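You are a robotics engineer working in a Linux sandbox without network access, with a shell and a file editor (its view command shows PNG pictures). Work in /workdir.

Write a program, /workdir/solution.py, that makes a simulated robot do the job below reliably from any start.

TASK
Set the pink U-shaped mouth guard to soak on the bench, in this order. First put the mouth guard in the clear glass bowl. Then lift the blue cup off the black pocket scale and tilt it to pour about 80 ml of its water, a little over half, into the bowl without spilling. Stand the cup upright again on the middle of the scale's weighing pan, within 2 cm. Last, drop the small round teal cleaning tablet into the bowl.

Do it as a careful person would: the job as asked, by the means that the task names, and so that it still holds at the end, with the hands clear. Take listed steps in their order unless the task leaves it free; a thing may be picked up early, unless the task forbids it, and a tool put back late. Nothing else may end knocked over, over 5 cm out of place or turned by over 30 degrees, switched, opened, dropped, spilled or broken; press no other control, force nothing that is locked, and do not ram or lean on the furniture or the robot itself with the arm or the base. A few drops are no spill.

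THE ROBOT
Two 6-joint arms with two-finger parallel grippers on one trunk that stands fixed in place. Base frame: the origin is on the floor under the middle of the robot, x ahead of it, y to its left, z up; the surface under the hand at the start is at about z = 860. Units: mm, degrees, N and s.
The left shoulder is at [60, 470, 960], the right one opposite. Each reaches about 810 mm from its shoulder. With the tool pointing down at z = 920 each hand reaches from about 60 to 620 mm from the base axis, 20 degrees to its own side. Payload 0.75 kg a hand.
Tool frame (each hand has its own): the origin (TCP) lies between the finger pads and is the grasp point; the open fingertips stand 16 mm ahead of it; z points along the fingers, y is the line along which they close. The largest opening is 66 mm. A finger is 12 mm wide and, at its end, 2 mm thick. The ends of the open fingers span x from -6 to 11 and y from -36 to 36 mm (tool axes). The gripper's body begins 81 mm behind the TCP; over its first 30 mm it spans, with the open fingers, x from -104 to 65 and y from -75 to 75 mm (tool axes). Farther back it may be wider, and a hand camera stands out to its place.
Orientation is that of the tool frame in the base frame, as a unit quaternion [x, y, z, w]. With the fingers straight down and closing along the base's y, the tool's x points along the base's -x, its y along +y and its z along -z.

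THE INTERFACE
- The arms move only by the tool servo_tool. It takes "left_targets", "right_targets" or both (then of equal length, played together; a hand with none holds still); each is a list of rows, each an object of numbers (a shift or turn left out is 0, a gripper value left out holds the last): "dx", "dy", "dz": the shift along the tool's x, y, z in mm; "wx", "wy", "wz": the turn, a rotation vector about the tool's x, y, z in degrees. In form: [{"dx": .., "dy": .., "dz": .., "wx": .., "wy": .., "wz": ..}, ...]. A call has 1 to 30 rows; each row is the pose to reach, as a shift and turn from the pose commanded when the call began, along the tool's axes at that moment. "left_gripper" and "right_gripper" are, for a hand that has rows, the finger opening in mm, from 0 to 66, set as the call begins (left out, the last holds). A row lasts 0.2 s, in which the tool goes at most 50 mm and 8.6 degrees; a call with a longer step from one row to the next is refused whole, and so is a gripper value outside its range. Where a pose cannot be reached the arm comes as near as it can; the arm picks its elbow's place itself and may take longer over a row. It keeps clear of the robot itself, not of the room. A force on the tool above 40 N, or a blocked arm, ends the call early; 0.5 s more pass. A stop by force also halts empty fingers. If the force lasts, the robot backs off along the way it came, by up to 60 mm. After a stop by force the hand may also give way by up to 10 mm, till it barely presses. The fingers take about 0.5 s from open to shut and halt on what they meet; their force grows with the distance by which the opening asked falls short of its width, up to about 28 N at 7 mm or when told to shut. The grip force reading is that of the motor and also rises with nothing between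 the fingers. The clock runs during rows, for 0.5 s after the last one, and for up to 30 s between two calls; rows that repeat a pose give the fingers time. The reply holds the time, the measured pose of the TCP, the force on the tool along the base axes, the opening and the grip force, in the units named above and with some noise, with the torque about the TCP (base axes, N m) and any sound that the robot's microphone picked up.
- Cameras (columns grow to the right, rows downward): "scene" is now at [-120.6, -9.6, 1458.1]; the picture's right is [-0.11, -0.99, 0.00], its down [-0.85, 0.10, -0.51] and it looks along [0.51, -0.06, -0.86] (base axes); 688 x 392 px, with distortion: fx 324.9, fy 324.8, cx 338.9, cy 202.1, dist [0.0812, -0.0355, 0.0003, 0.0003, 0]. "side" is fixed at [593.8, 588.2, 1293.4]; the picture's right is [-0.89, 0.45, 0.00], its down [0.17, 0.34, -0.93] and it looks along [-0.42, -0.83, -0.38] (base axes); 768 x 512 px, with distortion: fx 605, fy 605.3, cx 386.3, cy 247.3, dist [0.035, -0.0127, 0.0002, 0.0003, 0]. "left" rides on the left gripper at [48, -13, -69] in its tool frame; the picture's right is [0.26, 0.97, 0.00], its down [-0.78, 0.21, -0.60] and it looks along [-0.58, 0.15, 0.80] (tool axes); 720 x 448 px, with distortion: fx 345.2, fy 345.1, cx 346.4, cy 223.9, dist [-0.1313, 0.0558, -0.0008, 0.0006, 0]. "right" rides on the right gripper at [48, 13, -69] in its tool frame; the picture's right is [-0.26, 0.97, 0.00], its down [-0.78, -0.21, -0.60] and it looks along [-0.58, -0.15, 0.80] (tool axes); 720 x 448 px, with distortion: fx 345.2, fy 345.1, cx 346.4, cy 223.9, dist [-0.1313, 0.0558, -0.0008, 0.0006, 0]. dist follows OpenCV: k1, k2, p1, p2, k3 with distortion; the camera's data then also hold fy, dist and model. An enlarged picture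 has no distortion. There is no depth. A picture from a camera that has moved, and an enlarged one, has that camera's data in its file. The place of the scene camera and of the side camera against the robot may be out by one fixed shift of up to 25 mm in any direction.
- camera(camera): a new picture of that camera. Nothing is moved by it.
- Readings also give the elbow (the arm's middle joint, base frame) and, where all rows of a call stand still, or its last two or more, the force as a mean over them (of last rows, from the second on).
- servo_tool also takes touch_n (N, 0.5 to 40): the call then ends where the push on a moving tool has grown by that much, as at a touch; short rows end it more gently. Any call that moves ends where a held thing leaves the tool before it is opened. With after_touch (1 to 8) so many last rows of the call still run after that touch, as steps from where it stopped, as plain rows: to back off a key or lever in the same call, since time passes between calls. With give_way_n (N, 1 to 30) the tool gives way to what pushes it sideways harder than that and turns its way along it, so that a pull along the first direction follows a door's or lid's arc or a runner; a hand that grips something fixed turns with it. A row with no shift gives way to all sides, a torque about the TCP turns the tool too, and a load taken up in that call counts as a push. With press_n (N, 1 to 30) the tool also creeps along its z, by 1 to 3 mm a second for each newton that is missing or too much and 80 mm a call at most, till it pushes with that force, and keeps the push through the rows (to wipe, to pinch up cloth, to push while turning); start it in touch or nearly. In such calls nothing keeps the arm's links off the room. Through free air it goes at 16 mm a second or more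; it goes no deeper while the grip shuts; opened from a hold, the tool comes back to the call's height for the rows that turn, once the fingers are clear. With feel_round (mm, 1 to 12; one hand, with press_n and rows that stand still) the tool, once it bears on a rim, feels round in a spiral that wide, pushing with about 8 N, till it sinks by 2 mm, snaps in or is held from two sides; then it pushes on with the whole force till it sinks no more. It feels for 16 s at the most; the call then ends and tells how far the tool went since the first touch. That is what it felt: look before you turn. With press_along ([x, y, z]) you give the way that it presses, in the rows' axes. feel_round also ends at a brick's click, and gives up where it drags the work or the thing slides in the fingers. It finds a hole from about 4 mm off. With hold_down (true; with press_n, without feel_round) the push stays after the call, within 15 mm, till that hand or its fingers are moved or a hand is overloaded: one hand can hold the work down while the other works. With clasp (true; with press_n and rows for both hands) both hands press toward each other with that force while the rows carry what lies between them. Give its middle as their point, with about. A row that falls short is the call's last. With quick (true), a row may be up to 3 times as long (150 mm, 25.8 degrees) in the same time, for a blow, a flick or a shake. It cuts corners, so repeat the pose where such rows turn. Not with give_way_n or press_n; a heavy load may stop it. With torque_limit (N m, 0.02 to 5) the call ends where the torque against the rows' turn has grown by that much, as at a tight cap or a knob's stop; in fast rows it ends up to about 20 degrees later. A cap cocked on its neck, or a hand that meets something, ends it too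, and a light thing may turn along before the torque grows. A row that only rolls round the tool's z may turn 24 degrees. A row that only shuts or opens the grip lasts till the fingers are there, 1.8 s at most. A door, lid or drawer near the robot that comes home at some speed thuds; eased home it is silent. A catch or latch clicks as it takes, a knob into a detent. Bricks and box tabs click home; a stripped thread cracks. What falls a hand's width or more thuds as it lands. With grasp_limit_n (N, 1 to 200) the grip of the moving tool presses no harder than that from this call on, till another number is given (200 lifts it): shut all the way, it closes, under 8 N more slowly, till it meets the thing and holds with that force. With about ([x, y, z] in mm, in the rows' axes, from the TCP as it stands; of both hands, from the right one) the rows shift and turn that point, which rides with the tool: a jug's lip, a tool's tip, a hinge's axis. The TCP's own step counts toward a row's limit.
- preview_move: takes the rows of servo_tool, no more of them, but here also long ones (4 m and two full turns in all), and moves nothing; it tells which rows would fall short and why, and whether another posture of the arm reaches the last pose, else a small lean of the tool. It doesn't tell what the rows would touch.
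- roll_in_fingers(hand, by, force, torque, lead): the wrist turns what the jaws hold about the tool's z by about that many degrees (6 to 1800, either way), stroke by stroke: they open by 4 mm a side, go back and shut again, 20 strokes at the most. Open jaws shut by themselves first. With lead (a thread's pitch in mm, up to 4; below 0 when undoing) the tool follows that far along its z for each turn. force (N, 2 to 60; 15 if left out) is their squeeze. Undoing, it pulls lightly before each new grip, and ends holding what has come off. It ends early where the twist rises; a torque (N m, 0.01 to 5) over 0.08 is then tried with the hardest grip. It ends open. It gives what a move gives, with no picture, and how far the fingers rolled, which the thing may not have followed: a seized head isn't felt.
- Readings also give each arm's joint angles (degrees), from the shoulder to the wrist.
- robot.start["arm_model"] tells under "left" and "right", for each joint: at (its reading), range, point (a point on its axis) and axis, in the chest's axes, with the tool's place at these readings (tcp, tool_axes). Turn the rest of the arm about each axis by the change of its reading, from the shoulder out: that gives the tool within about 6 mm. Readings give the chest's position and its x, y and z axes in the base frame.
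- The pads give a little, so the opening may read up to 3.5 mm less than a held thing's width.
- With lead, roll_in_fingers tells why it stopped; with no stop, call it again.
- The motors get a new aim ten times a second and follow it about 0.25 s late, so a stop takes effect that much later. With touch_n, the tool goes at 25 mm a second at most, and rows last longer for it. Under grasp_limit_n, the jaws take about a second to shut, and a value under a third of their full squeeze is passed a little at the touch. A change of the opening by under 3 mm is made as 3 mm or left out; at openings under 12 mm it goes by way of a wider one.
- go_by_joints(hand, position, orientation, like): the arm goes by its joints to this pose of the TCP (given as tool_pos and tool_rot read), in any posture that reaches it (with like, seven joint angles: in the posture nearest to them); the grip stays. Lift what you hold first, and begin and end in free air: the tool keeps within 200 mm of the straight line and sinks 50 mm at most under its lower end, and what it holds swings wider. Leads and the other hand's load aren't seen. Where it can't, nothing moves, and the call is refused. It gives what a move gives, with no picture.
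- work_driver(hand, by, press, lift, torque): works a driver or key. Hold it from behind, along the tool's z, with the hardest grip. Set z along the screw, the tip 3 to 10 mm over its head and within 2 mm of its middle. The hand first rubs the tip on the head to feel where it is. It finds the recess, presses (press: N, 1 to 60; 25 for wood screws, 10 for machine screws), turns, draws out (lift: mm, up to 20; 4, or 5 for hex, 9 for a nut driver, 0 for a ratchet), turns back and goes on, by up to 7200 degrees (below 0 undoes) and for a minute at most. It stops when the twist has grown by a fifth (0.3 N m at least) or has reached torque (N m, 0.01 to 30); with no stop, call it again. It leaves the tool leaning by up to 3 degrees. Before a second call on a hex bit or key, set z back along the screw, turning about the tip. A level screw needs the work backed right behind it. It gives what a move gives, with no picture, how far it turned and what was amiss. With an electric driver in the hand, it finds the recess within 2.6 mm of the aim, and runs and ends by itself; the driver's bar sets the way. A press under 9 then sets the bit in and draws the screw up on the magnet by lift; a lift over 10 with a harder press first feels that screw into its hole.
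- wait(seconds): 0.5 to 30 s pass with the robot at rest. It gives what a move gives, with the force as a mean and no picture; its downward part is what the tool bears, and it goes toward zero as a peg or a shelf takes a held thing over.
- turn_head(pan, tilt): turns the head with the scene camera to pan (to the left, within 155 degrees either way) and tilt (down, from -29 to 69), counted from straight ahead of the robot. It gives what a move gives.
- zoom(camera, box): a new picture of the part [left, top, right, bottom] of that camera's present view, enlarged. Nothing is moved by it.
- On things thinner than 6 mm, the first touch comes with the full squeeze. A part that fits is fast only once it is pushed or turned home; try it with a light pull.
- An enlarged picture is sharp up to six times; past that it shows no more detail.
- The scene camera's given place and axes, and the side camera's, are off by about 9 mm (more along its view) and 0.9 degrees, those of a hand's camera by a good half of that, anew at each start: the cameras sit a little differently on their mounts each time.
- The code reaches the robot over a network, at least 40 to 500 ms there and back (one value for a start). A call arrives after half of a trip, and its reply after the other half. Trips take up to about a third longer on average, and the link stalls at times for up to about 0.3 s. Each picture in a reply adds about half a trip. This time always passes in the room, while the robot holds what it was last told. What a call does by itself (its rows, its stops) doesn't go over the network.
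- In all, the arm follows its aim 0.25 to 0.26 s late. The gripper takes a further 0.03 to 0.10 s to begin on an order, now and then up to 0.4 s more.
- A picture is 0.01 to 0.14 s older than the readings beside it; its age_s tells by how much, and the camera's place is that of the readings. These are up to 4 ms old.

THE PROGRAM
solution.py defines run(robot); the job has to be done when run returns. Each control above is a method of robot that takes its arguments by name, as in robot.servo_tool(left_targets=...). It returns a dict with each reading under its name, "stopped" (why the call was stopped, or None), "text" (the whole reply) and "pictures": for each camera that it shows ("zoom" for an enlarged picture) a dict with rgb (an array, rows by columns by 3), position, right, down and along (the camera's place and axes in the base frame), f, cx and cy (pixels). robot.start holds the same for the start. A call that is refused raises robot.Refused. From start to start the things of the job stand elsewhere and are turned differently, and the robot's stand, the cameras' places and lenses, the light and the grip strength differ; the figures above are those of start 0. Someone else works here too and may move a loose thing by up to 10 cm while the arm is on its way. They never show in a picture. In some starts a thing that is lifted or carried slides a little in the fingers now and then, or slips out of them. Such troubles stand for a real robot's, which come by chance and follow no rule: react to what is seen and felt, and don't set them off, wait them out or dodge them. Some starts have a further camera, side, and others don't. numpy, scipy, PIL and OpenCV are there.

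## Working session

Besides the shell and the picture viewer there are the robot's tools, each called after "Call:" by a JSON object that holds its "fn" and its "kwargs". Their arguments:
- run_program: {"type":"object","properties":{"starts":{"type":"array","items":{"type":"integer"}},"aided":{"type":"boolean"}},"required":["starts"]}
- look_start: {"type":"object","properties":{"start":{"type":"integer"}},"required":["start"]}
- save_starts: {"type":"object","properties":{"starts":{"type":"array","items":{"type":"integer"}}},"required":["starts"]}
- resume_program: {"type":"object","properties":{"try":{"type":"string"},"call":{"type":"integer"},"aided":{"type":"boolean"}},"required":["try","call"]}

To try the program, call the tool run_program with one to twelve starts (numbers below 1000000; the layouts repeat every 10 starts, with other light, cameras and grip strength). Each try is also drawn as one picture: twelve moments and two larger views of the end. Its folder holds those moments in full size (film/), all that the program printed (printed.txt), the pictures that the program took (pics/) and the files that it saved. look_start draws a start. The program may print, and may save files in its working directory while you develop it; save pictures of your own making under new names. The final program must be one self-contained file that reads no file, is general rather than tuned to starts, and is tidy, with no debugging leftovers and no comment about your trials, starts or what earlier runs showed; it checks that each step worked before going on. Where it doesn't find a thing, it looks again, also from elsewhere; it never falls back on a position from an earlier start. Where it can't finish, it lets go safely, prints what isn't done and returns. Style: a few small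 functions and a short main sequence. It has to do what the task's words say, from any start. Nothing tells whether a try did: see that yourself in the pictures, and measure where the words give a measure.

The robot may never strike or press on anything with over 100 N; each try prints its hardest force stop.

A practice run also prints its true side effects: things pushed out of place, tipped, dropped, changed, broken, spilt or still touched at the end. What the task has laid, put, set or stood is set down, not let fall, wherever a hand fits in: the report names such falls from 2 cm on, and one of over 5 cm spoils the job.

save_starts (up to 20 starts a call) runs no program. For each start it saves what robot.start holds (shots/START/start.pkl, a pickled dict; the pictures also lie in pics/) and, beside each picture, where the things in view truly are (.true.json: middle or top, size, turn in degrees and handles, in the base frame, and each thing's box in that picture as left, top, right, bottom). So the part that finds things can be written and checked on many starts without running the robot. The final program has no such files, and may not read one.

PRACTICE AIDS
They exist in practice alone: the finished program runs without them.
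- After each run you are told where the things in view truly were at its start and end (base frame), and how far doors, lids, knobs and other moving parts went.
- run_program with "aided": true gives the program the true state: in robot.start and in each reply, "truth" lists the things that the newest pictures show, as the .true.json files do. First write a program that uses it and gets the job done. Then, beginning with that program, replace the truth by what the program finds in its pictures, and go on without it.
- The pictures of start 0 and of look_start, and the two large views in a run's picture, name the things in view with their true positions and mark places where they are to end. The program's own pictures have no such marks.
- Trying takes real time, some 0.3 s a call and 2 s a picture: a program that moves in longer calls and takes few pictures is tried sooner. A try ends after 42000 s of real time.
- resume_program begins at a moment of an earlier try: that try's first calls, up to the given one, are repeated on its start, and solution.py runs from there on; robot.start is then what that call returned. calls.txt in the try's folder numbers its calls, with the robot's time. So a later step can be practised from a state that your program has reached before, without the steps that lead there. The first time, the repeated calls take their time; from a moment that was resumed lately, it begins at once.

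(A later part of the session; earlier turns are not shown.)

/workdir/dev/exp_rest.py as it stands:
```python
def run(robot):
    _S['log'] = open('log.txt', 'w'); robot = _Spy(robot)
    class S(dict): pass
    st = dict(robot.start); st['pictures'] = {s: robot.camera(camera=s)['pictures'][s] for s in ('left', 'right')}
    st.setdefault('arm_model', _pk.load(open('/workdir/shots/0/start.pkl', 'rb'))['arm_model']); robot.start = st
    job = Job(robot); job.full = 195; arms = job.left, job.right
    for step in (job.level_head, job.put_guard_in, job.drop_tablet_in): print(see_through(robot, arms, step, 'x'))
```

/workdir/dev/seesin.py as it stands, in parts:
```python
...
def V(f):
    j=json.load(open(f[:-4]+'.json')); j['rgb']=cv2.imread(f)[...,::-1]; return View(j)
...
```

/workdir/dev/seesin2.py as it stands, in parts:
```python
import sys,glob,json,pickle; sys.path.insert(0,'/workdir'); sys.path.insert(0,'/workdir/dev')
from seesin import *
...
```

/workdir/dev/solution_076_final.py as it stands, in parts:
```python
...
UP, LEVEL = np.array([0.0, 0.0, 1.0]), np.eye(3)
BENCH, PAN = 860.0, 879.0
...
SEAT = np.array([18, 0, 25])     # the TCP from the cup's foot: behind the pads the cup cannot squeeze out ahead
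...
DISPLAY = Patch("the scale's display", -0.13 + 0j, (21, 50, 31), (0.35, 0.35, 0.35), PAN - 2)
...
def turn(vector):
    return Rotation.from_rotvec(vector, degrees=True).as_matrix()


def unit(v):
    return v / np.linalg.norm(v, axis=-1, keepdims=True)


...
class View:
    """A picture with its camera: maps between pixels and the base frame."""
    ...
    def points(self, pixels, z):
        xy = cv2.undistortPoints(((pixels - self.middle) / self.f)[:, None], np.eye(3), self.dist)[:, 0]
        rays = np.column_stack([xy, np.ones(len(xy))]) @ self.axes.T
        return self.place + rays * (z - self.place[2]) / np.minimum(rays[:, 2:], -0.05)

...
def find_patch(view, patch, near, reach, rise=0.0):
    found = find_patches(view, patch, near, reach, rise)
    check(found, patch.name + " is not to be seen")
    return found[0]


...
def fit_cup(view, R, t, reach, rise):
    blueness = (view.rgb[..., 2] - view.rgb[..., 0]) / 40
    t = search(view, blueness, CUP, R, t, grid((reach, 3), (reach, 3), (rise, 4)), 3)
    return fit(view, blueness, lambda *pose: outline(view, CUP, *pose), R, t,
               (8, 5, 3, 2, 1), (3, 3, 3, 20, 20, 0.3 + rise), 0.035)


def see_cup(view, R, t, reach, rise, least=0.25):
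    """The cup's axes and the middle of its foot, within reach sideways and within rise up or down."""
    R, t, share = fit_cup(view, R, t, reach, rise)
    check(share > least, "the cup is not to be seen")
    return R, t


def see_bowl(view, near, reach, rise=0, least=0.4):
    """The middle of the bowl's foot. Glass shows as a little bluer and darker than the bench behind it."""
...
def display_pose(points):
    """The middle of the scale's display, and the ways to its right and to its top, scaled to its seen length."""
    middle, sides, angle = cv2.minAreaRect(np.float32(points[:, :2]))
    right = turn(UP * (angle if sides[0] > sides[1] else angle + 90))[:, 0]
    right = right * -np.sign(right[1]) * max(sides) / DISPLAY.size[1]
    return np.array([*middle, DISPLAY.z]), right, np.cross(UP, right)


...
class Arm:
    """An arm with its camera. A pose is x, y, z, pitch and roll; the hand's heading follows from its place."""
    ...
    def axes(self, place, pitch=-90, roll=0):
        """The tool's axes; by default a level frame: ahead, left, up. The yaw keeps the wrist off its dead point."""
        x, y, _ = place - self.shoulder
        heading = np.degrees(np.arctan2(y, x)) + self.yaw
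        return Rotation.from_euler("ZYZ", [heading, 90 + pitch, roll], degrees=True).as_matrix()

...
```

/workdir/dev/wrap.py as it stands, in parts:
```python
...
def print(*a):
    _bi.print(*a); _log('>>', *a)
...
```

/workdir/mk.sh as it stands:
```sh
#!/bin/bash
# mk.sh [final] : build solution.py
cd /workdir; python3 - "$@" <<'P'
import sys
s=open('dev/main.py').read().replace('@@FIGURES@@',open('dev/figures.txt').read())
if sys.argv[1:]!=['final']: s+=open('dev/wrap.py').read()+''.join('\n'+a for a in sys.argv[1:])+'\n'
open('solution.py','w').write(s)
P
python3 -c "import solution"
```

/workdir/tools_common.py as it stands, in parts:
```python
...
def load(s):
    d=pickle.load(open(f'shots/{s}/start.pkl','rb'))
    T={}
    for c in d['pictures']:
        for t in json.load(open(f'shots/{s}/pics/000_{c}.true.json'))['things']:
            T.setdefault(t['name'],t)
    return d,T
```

```bash
cd /workdir; cmp solution.py dev/solution_076_final.py && echo same; cd runs/076_start972; sed -n 50,135p calls.txt | tr '\n' ';'; echo; ls film; ls pics/*.png | xargs -n1 basename | tr '\n' ' '
```

```text
same
50 70.6 s zoom;51 71.2 s zoom;52 71.8 s zoom;53 72.8 s zoom;54 73.3 s zoom;55 74.0 s zoom;56 74.6 s zoom;57 77.7 s servo_tool;58 80.3 s servo_tool;59 80.9 s camera;60 83.4 s servo_tool;61 84.9 s servo_tool;62 85.2 s camera;63 87.3 s servo_tool;64 87.7 s camera;65 89.3 s servo_tool;66 89.7 s camera;67 91.2 s servo_tool;68 91.5 s camera;69 93.0 s servo_tool;70 93.4 s camera;71 95.3 s servo_tool;72 97.0 s servo_tool;73 98.5 s servo_tool;74 99.9 s servo_tool;75 101.5 s wait;76 102.9 s wait;77 104.2 s servo_tool;78 105.5 s servo_tool;79 106.8 s servo_tool;80 108.0 s servo_tool;81 109.3 s servo_tool;82 110.6 s servo_tool;83 112.0 s servo_tool;84 113.3 s servo_tool;85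 114.7 s wait;86 115.0 s camera;87 118.0 s servo_tool;88 118.3 s zoom;89 120.0 s wait;90 120.3 s camera;91 124.5 s servo_tool;92 124.9 s zoom;93 128.1 s servo_tool;94 129.5 s wait;95 129.8 s camera;96 130.4 s zoom;97 132.3 s servo_tool;98 133.6 s wait;99 134.0 s camera;100 137.0 s servo_tool;101 139.8 s servo_tool;102 145.5 s servo_tool;103 145.8 s zoom;104 146.4 s zoom;105 148.1 s camera;106 151.0 s servo_tool;107 153.3 s servo_tool;108 154.5 s servo_tool;109 155.8 s servo_tool;110 156.9 s servo_tool;111 158.2 s servo_tool;112 159.8 s wait;113 160.9 s servo_tool;114 162.5 s servo_tool;115 164.4 s servo_tool;116 166.0 s servo_tool;117 167.9 s servo_tool;118 170.0 s servo_tool;119 171.9 s servo_tool;120 175.6 s servo_tool;121 176.0 s zoom;122 176.5 s zoom;123 177.7 s zoom;124 178.2 s zoom;125 178.9 s zoom;126 179.7 s zoom;127 182.8 s servo_tool;128 185.4 s servo_tool;129 185.7 s camera;130 188.4 s servo_tool;131 189.9 s servo_tool;132 190.2 s camera;133 192.3 s servo_tool;134 192.6 s camera;135 194.2 s servo_tool;
00_0s.png
01_18s.png
02_38s.png
03_61s.png
04_87s.png
05_104s.png
06_132s.png
07_157s.png
08_196s.png
09_247s.png
10_290s.png
11_350s.png
000_left.png 000_right.png 000_scene.png 000_side.png 005_scene.png 006_zoom.png 007_zoom.png 008_zoom.png 009_zoom.png 010_zoom.png 011_zoom.png 014_zoom.png 015_zoom.png 016_zoom.png 019_right.png 021_right.png 024_right.png 026_right.png 028_right.png 038_right.png 040_right.png 042_right.png 058_zoom.png 059_zoom.png 061_zoom.png 062_zoom.png 063_zoom.png 064_zoom.png 066_zoom.png 067_zoom.png 068_zoom.png 072_left.png 075_left.png 078_left.png 080_left.png 082_left.png 085_left.png 104_left.png 107_zoom.png 109_left.png 112_zoom.png 115_left.png 116_zoom.png 120_left.png 125_zoom.png 126_zoom.png 127_left.png 147_zoom.png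 148_zoom.png 149_zoom.png 150_zoom.png 151_zoom.png 152_zoom.png 156_left.png 159_left.png 161_left.png 163_left.png 166_left.png 168_left.png 186_left.png 188_zoom.png 190_left.png 192_zoom.png 196_left.png 197_zoom.png 201_zoom.png 204_left.png 209_zoom.png 210_zoom.png 211_left.png 229_zoom.png 230_zoom.png 231_zoom.png 232_zoom.png 233_zoom.png 234_zoom.png 237_zoom.png 238_zoom.png 239_zoom.png 241_zoom.png 242_zoom.png 243_zoom.png 245_right.png 247_right.png 249_right.png 251_right.png 254_right.png 262_right.png 264_right.png 266_right.png 279_zoom.png 280_zoom.png 282_zoom.png 
```

View /workdir/runs/076_start972/film.png

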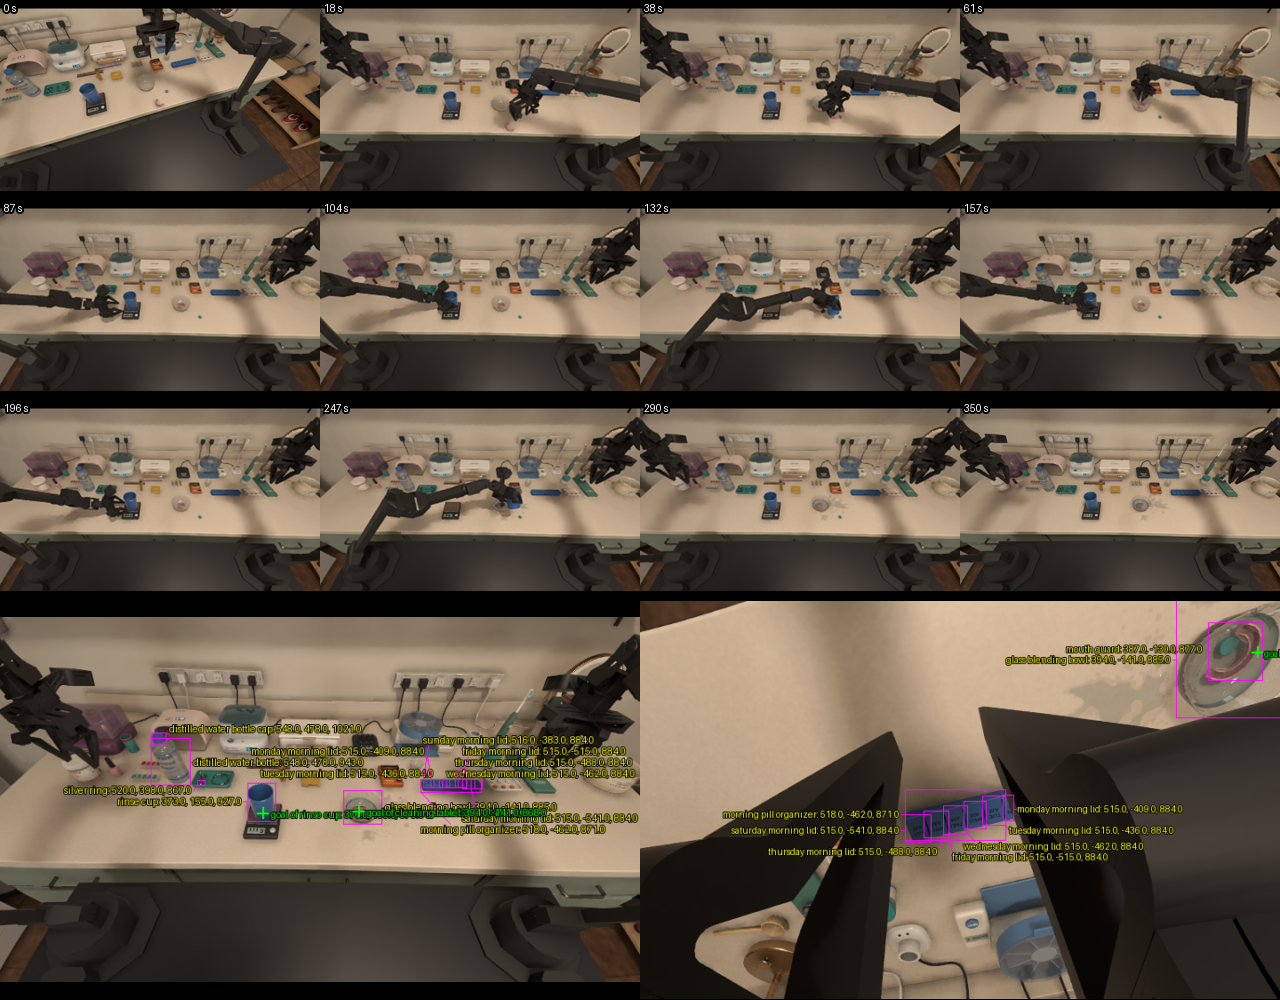

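```bash
cd /workdir/runs; python3 ../dev/wet2.py 076_*; cp /tmp/m.png /tmp/w.png; python3 - <<'P'
import glob, cv2, numpy as np
sel=['076_start972/pics/%s.png'%n for n in ('116_zoom','120_left','197_zoom','201_zoom','204_left','234_zoom')]
ims=[cv2.resize(cv2.imread(f),(566,330)) for f in sel]
w=cv2.imread('/tmp/w.png')[:,:1698]
cv2.imwrite('/tmp/m.png',np.vstack([np.hstack(ims[k:k+3]) for k in (0,3)]+[w]))
P
cd /workdir; cat > /tmp/probe.py <<'E'
def run(robot):
    print('\n'.join(l for l in robot.start['text'].split('\n') if not l.startswith(('right', 'chest', 'head')))[:1100])
E
./mk.sh "$(cat /tmp/probe.py)"
```

```text
(no output)
```

View /tmp/m.png

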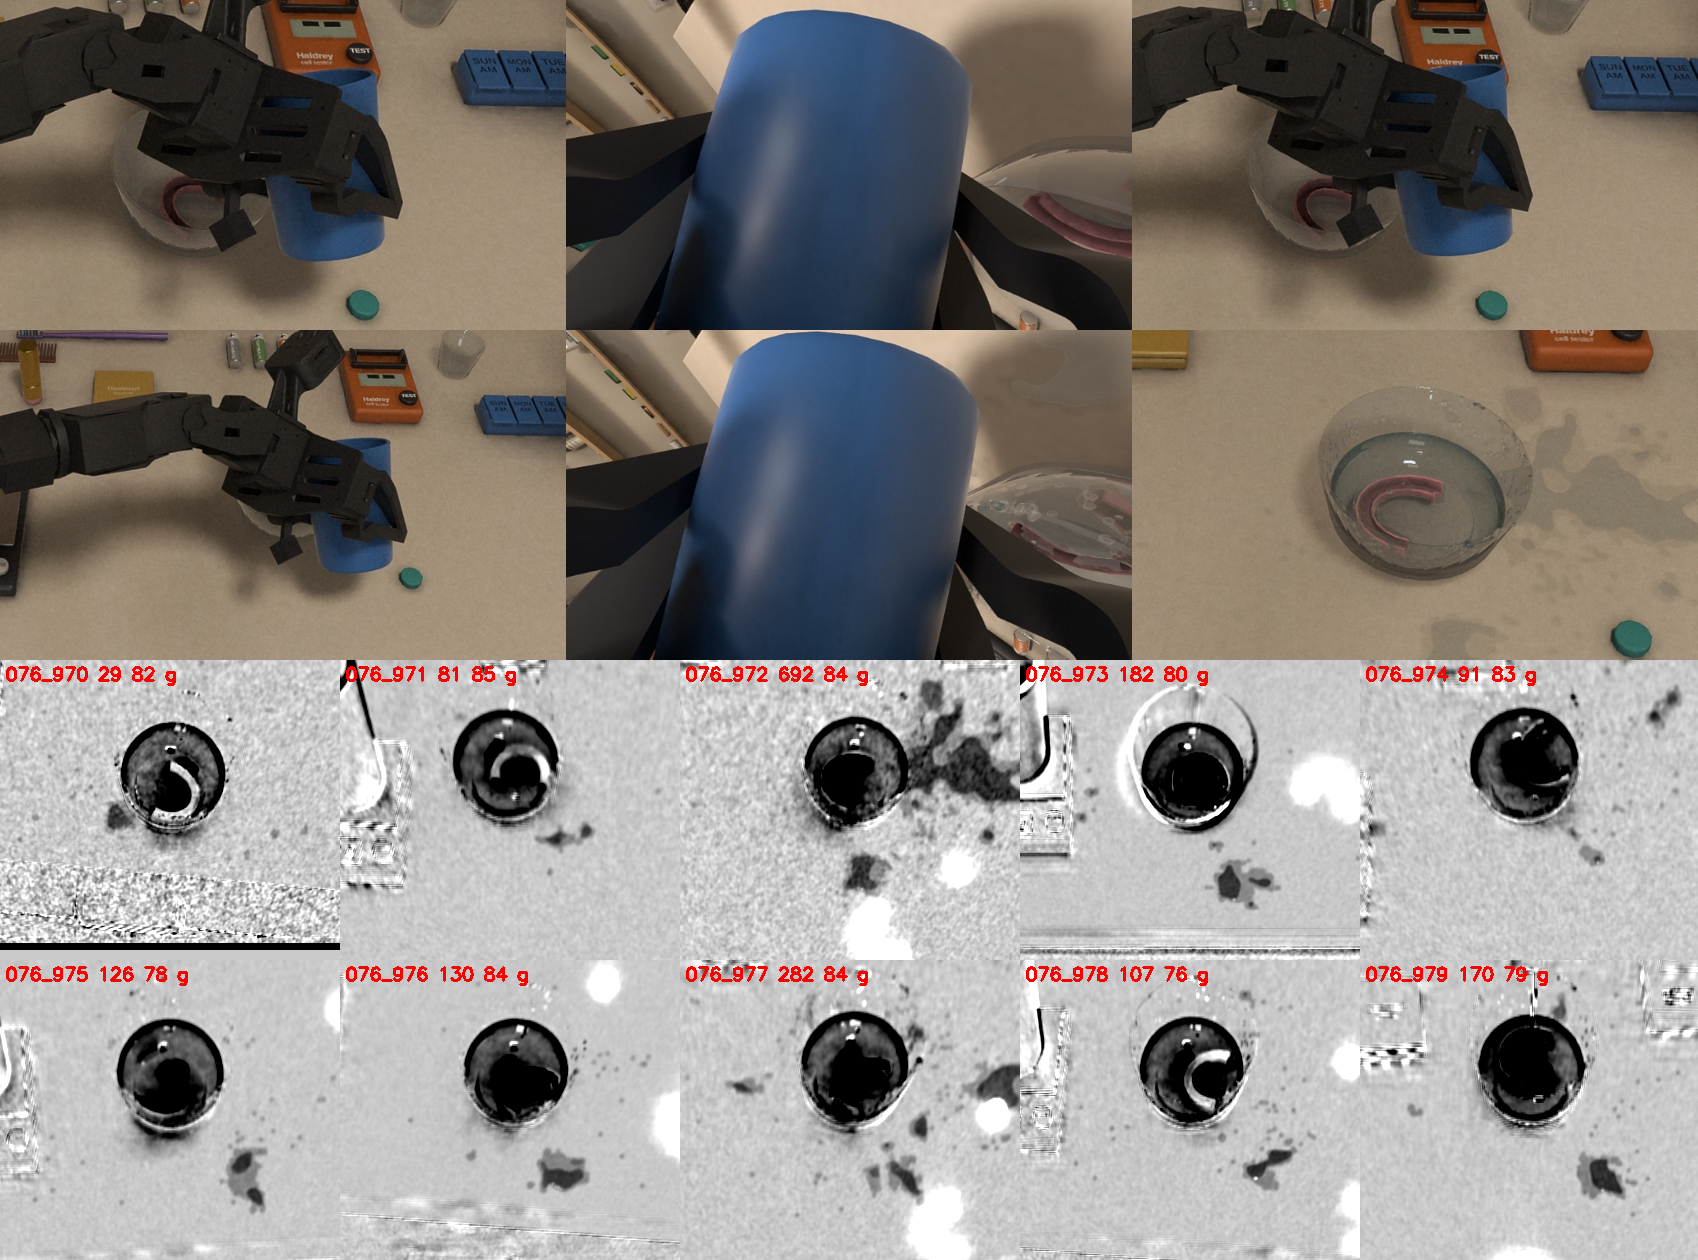

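Call:
{"fn": "resume_program", "kwargs": {"try": "076_start972", "call": 97}}

```text
start 972: the program ran to its end; ended at 132 s after 0 calls; force stops 1, the hardest at 40 N; side effects: rinse cup tipped; rinse cup is still touched; picture: runs/077_start972/film.png
truly, at the start (base frame, mm): mouth guard middle [246.0, -172.0, 865.0], turned -150.0 degrees; glass blending bowl middle [394.0, -141.0, 885.0], turned 46.0 degrees; rinse cup middle [376.0, 159.0, 927.0], turned -90.0 degrees; pocket scale pan top [376.0, 159.0, 879.0], turned -90.0 degrees; cleaning tablet middle [316.0, -249.0, 864.0], turned -151.0 degrees; distilled water bottle cap middle [548.0, 478.0, 1021.0], turned -90.0 degrees; distilled water bottle middle [548.0, 478.0, 943.0], turned -90.0 degrees; battery test button middle [532.0, -289.0, 883.0], slid to -0.0 (shut 0.0, open 3.0); silver ring middle [520.0, 398.0, 867.0], turned -90.0 degrees; battery tester middle [564.0, -267.0, 877.0], turned -90.0 degrees; sunday morning lid middle [516.0, -383.0, 884.0], turned to -0.0 degrees (shut 0.0, open 110.0); gold ring middle [550.0, 398.0, 866.0], turned -90.0 degrees; jewelry dish middle [538.0, 358.0, 868.0], turned -90.0 degrees; press-on nail strip middle [539.0, 588.0, 866.0], turned -90.0 degrees; bangle middle [537.0, 336.0, 867.0], turned -90.0 degrees; monday morning lid middle [515.0, -409.0, 884.0], turned to -0.0 degrees (shut 0.0, open 110.0)
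truly, at the end (base frame, mm): mouth guard middle [394.0, -144.0, 870.0], turned 136.0 degrees; glass blending bowl middle [394.0, -141.0, 885.0], turned 46.0 degrees; rinse cup middle [321.0, -185.0, 964.0], turned -81.0 degrees; pocket scale pan top [376.0, 159.0, 879.0], turned -90.0 degrees; cleaning tablet middle [316.0, -249.0, 864.0], turned -151.0 degrees; battery test button middle [532.0, -289.0, 883.0], slid to -0.0 (shut 0.0, open 3.0); battery tester middle [564.0, -267.0, 877.0], turned -90.0 degrees; sunday morning lid middle [516.0, -383.0, 884.0], turned to -0.0 degrees (shut 0.0, open 110.0); monday morning lid middle [515.0, -409.0, 884.0], turned to -0.0 degrees (shut 0.0, open 110.0); top middle bench drawer middle [408.0, -41.0, 713.0], slid to 0.0 (shut 0.0, open 359.0); tuesday morning lid middle [515.0, -436.0, 884.0], turned to -0.0 degrees (shut 0.0, open 110.0); aa battery middle [624.0, -170.0, 866.0], turned -90.0 degrees; aa battery middle [625.0, -140.0, 866.0], turned -90.0 degrees; bronzer compact lid middle [546.0, 18.0, 872.0], turned to -0.0 degrees (shut 0.0, open 120.0); bronzer compact middle [546.0, 18.0, 864.0], turned -90.0 degrees; aa battery middle [625.0, -110.0, 866.0], turned -90.0 degrees
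truly, parts that move: battery test button slides from 0 (shut) to 3 (open) mm: -0 at the start, -0 to -0 on the way, -0 at the end; sunday morning lid turns from 0 (shut) to 110 (open) degrees: -0 at the start, -0 to -0 on the way, -0 at the end; monday morning lid turns from 0 (shut) to 110 (open) degrees: -0 at the start, -0 to -0 on the way, -0 at the end; wednesday morning lid turns from 0 (shut) to 110 (open) degrees: -0 at the start, -0 to -0 on the way, -0 at the end; thursday morning lid turns from 0 (shut) to 110 (open) degrees: -0 at the start, -0 to -0 on the way, -0 at the end; tuesday morning lid turns from 0 (shut) to 110 (open) degrees: -0 at the start, -0 to -0 on the way, -0 at the end; friday morning lid turns from 0 (shut) to 110 (open) degrees: -0 at the start, -0 to -0 on the way, -0 at the end; saturday morning lid turns from 0 (shut) to 110 (open) degrees: -0 at the start, -0 to -0 on the way, -0 at the end
time: 132.3
left_tool_pos: [320.7, -197.3, 944.3]
left_tool_rot: [0.324, 0.842, -0.403, 0.152]
left_force: [-15.8, 27.9, -3.1]
left_moment: [-0.34, -0.22, 0.2]
left_width: 57.5
left_grip_force: 16.4
left_joint angles: [62.9, 53.1, 0.0, 41.2, 31.9, 42.6, 5.6]
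left_elbow: [184.9, 224.0, 1091.8]
left joints allow a turn about the tool's z of: [180.0, -170.0]
stops so far: 1, the hardest at 40 N
stopped in row 3 (left hand): the force on the tool passed its limit at 40 N (the readings are from after the stop); the commanded pose is now the measured one
```

```bash
cd /workdir; ./mk.sh final; sed -n 158,174p runs/076_start972/calls.txt | tr '\n' ';'; cat > dev/lip2.py <<'E'
# where the lip was at the pour (head frame), from the pictures of a try
import sys,glob,json,pickle; sys.path.insert(0,'/workdir'); sys.path.insert(0,'/workdir/dev')
from seesin import *
ST=pickle.load(open('/workdir/shots/0/start.pkl','rb'))
def one(d):
  try:
    fs=sorted(glob.glob(d+'/pics/*.png')); Z=[f for f in fs if 'zoom' in f]; kinds=''.join(f.split('_')[-1][0] for f in fs)
    v=V(Z[1]); p=find_patch(v,DISPLAY,v.points(v.size[None]/2,877)[0],40); m,r,t=display_pose(p); pan=m+12.7*r+65.7*t+2*UP
    rise=PAN-see_cup(V(Z[3]),LEVEL,pan,48,36,0.6)[1][2]
    def H(f): v=V(f); v.place[2]+=rise; return v
    i=kinds.rindex('zlzlzzl')
    v=H(fs[i]); bowl=see_bowl(v,v.points(v.size[None]/2,885)[0]-25*UP,60)
    v0=View(ST['pictures']['left']); R0=Rotation.from_quat(ST['left_tool_rot']).as_matrix(); M=R0.T@v0.axes, R0.T@(v0.place-ST['left_tool_pos'])
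    def tool(f): v=V(f); R=v.axes@M[0].T; return R, v.place-R@M[1]
    (R1,p1),(R2,p2)=tool(fs[i+3]),tool(fs[i+6])
    a=Arm.__new__(Arm); a.shoulder=np.array([60,470,1060.]); a.yaw=-20
    A=a.axes(p1,35).T@a.axes(p1)
    v=H(fs[i+4]); c=v.points(v.size[None]/2,(p1+R1@A@[-18,0,23])[2])[0]
    Rc,tc,q1=fit_cup(v,R1@A,c-48*(R1@A)[:,2],21,16); Rc,tc,q1=fit_cup(v,Rc,tc,6,8)
    Rd,td,q2=fit_cup(H(fs[i+5]),R2@R1.T@Rc,tc+p2-p1,15,0)
    pivot=td+Rd@SEAT
    for r in np.arange(0,-60,-0.5):
        T=turn(R2[:,2]*r); ax=T@Rd[:,2]
        if ax[2]<np.cos(np.radians(71)): break
    lip=pivot+T@(td-pivot)+95*ax+36*unit(ax*ax[2]-UP); ah=unit(ax*[1,1,0]); e=lip-bowl
    return '%s lip ahead %3.0f left %3.0f z %3.0f pitch %2.0f moved %s q %.1f'%(d[9:],e@ah,e@np.cross(UP,ah),e[2],np.degrees(-np.arcsin(R2[2,2])),((p2-p1)@a.axes(p1)).round().astype(int),q2)
  except Exception as e: return '%s %r'%(d[9:],e)
with Pool(4) as p: print('\n'.join(sorted(p.map(one,sys.argv[1:]),key=lambda s:s[2]+s)))
E
cd runs; python3 ../dev/lip2.py 076_* 073_* 061_* 059_* 058_* | awk '{printf "%-72s%s", substr($0,1,70), (NR%2? "":"\n")}'
```

```text
158 223.0 s zoom;159 224.6 s wait;160 224.9 s camera;161 229.2 s servo_tool;162 229.7 s zoom;163 232.8 s servo_tool;164 234.1 s wait;165 234.5 s camera;166 235.0 s zoom;167 236.7 s servo_tool;168 237.8 s servo_tool;169 238.8 s servo_tool;170 239.1 s zoom;171 242.8 s servo_tool;172 244.2 s wait;173 244.5 s camera;174 246.8 s servo_tool;530 lip ahead -19 left  11 z  82 pitch 36 moved [-14   1 -26] q 0.7     640 lip ahead -20 left  10 z  77 pitch 34 moved [ -6   4 -35] q 0.7     
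750 lip ahead -19 left  11 z  85 pitch 35 moved [-11   1 -22] q 0.7     860 lip ahead -20 left  12 z  83 pitch 36 moved [-16  -3 -29] q 0.7     
970 lip ahead -21 left  10 z  83 pitch 36 moved [-13   1 -23] q 0.7     531 lip ahead -17 left   4 z  77 pitch 35 moved [ -6   7 -30] q 0.7     
641 lip ahead -17 left   6 z  77 pitch 35 moved [ -4   2 -30] q 0.7     751 ValueError('substring not found')                                   
861 lip ahead -16 left   4 z  76 pitch 35 moved [ -4   4 -42] q 0.7     971 lip ahead -17 left   4 z  82 pitch 35 moved [ -8   5 -25] q 0.7     
532 lip ahead -21 left   9 z  76 pitch 37 moved [-14  -1 -32] q 0.6     642 lip ahead -21 left  12 z  77 pitch 38 moved [-19  -3 -25] q 0.6     
752 lip ahead -18 left  12 z  75 pitch 37 moved [-18 -11 -29] q 0.7     862 lip ahead -21 left  14 z  76 pitch 37 moved [-14  -6 -30] q 0.7     
972 lip ahead -22 left  14 z  76 pitch 36 moved [-18  -4 -33] q 0.7     533 lip ahead -20 left   3 z  90 pitch 35 moved [-3  2 -8] q 0.7        
643 lip ahead -18 left   8 z  75 pitch 35 moved [ -1   5 -29] q 0.7     753 lip ahead -19 left   4 z  82 pitch 35 moved [-11  -2 -18] q 0.7     
863 lip ahead -19 left   9 z  75 pitch 35 moved [ -2   0 -29] q 0.7     973 lip ahead -21 left   8 z  86 pitch 35 moved [ -6   0 -13] q 0.7     
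534 Trouble('the cup is not to be seen')                                644 lip ahead -17 left   9 z  84 pitch 35 moved [ -9  -5 -24] q 0.7     
754 lip ahead -18 left   6 z  86 pitch 35 moved [-13  -6 -18] q 0.7     864 lip ahead -19 left  11 z  87 pitch 35 moved [-10  -6 -25] q 0.7     
974 lip ahead -18 left   9 z  87 pitch 35 moved [ -9  -3 -20] q 0.6     535 lip ahead -18 left   7 z  77 pitch 34 moved [ -5  -2 -37] q 0.7     
645 lip ahead -17 left   5 z  89 pitch 35 moved [ -9   1 -20] q 0.7     755 lip ahead -19 left   7 z  87 pitch 35 moved [-13   1 -18] q 0.7     
865 lip ahead -17 left   6 z  89 pitch 35 moved [ -6  -8 -16] q 0.7     975 lip ahead -15 left   7 z  81 pitch 35 moved [ -8   7 -23] q 0.7     
536 lip ahead -17 left   9 z  81 pitch 37 moved [-14   4 -38] q 0.7     646 lip ahead -17 left   8 z  84 pitch 35 moved [-11   6 -35] q 0.7     
756 lip ahead -17 left   5 z  75 pitch 37 moved [-13   3 -33] q 0.7     866 lip ahead -17 left   8 z  77 pitch 37 moved [-12   4 -37] q 0.7     
976 lip ahead -19 left   8 z  81 pitch 37 moved [-12  -3 -36] q 0.7     537 lip ahead -18 left   8 z  78 pitch 37 moved [-12  -1 -29] q 0.6     
647 ValueError('substring not found')                                   757 lip ahead -20 left   8 z  80 pitch 37 moved [-10  -4 -20] q 0.6     
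867 lip ahead -22 left  10 z  79 pitch 37 moved [ -6   0 -25] q 0.6     977 lip ahead -20 left  10 z  80 pitch 37 moved [ -8   1 -23] q 0.6     
538 lip ahead -18 left  -3 z  76 pitch 35 moved [  5   3 -18] q 0.7     648 lip ahead -18 left  -1 z  76 pitch 35 moved [ 10   6 -19] q 0.7     
758 lip ahead -14 left   2 z  76 pitch 35 moved [  4   1 -24] q 0.7     868 lip ahead -20 left   1 z  80 pitch 35 moved [  6   5 -15] q 0.7     
978 lip ahead -16 left   2 z  78 pitch 35 moved [  4  -2 -17] q 0.7     539 lip ahead -20 left   3 z  82 pitch 36 moved [-1 -5 -4] q 0.6        
649 lip ahead -19 left   6 z  82 pitch 36 moved [ -1 -12 -15] q 0.6     759 lip ahead -14 left   2 z  71 pitch 36 moved [  2  -3 -16] q 0.6     
869 lip ahead -13 left  -2 z  69 pitch 36 moved [  0   0 -15] q 0.6     979 lip ahead -18 left   3 z  81 pitch 35 moved [ 0 -7 -6] q 0.6        
```

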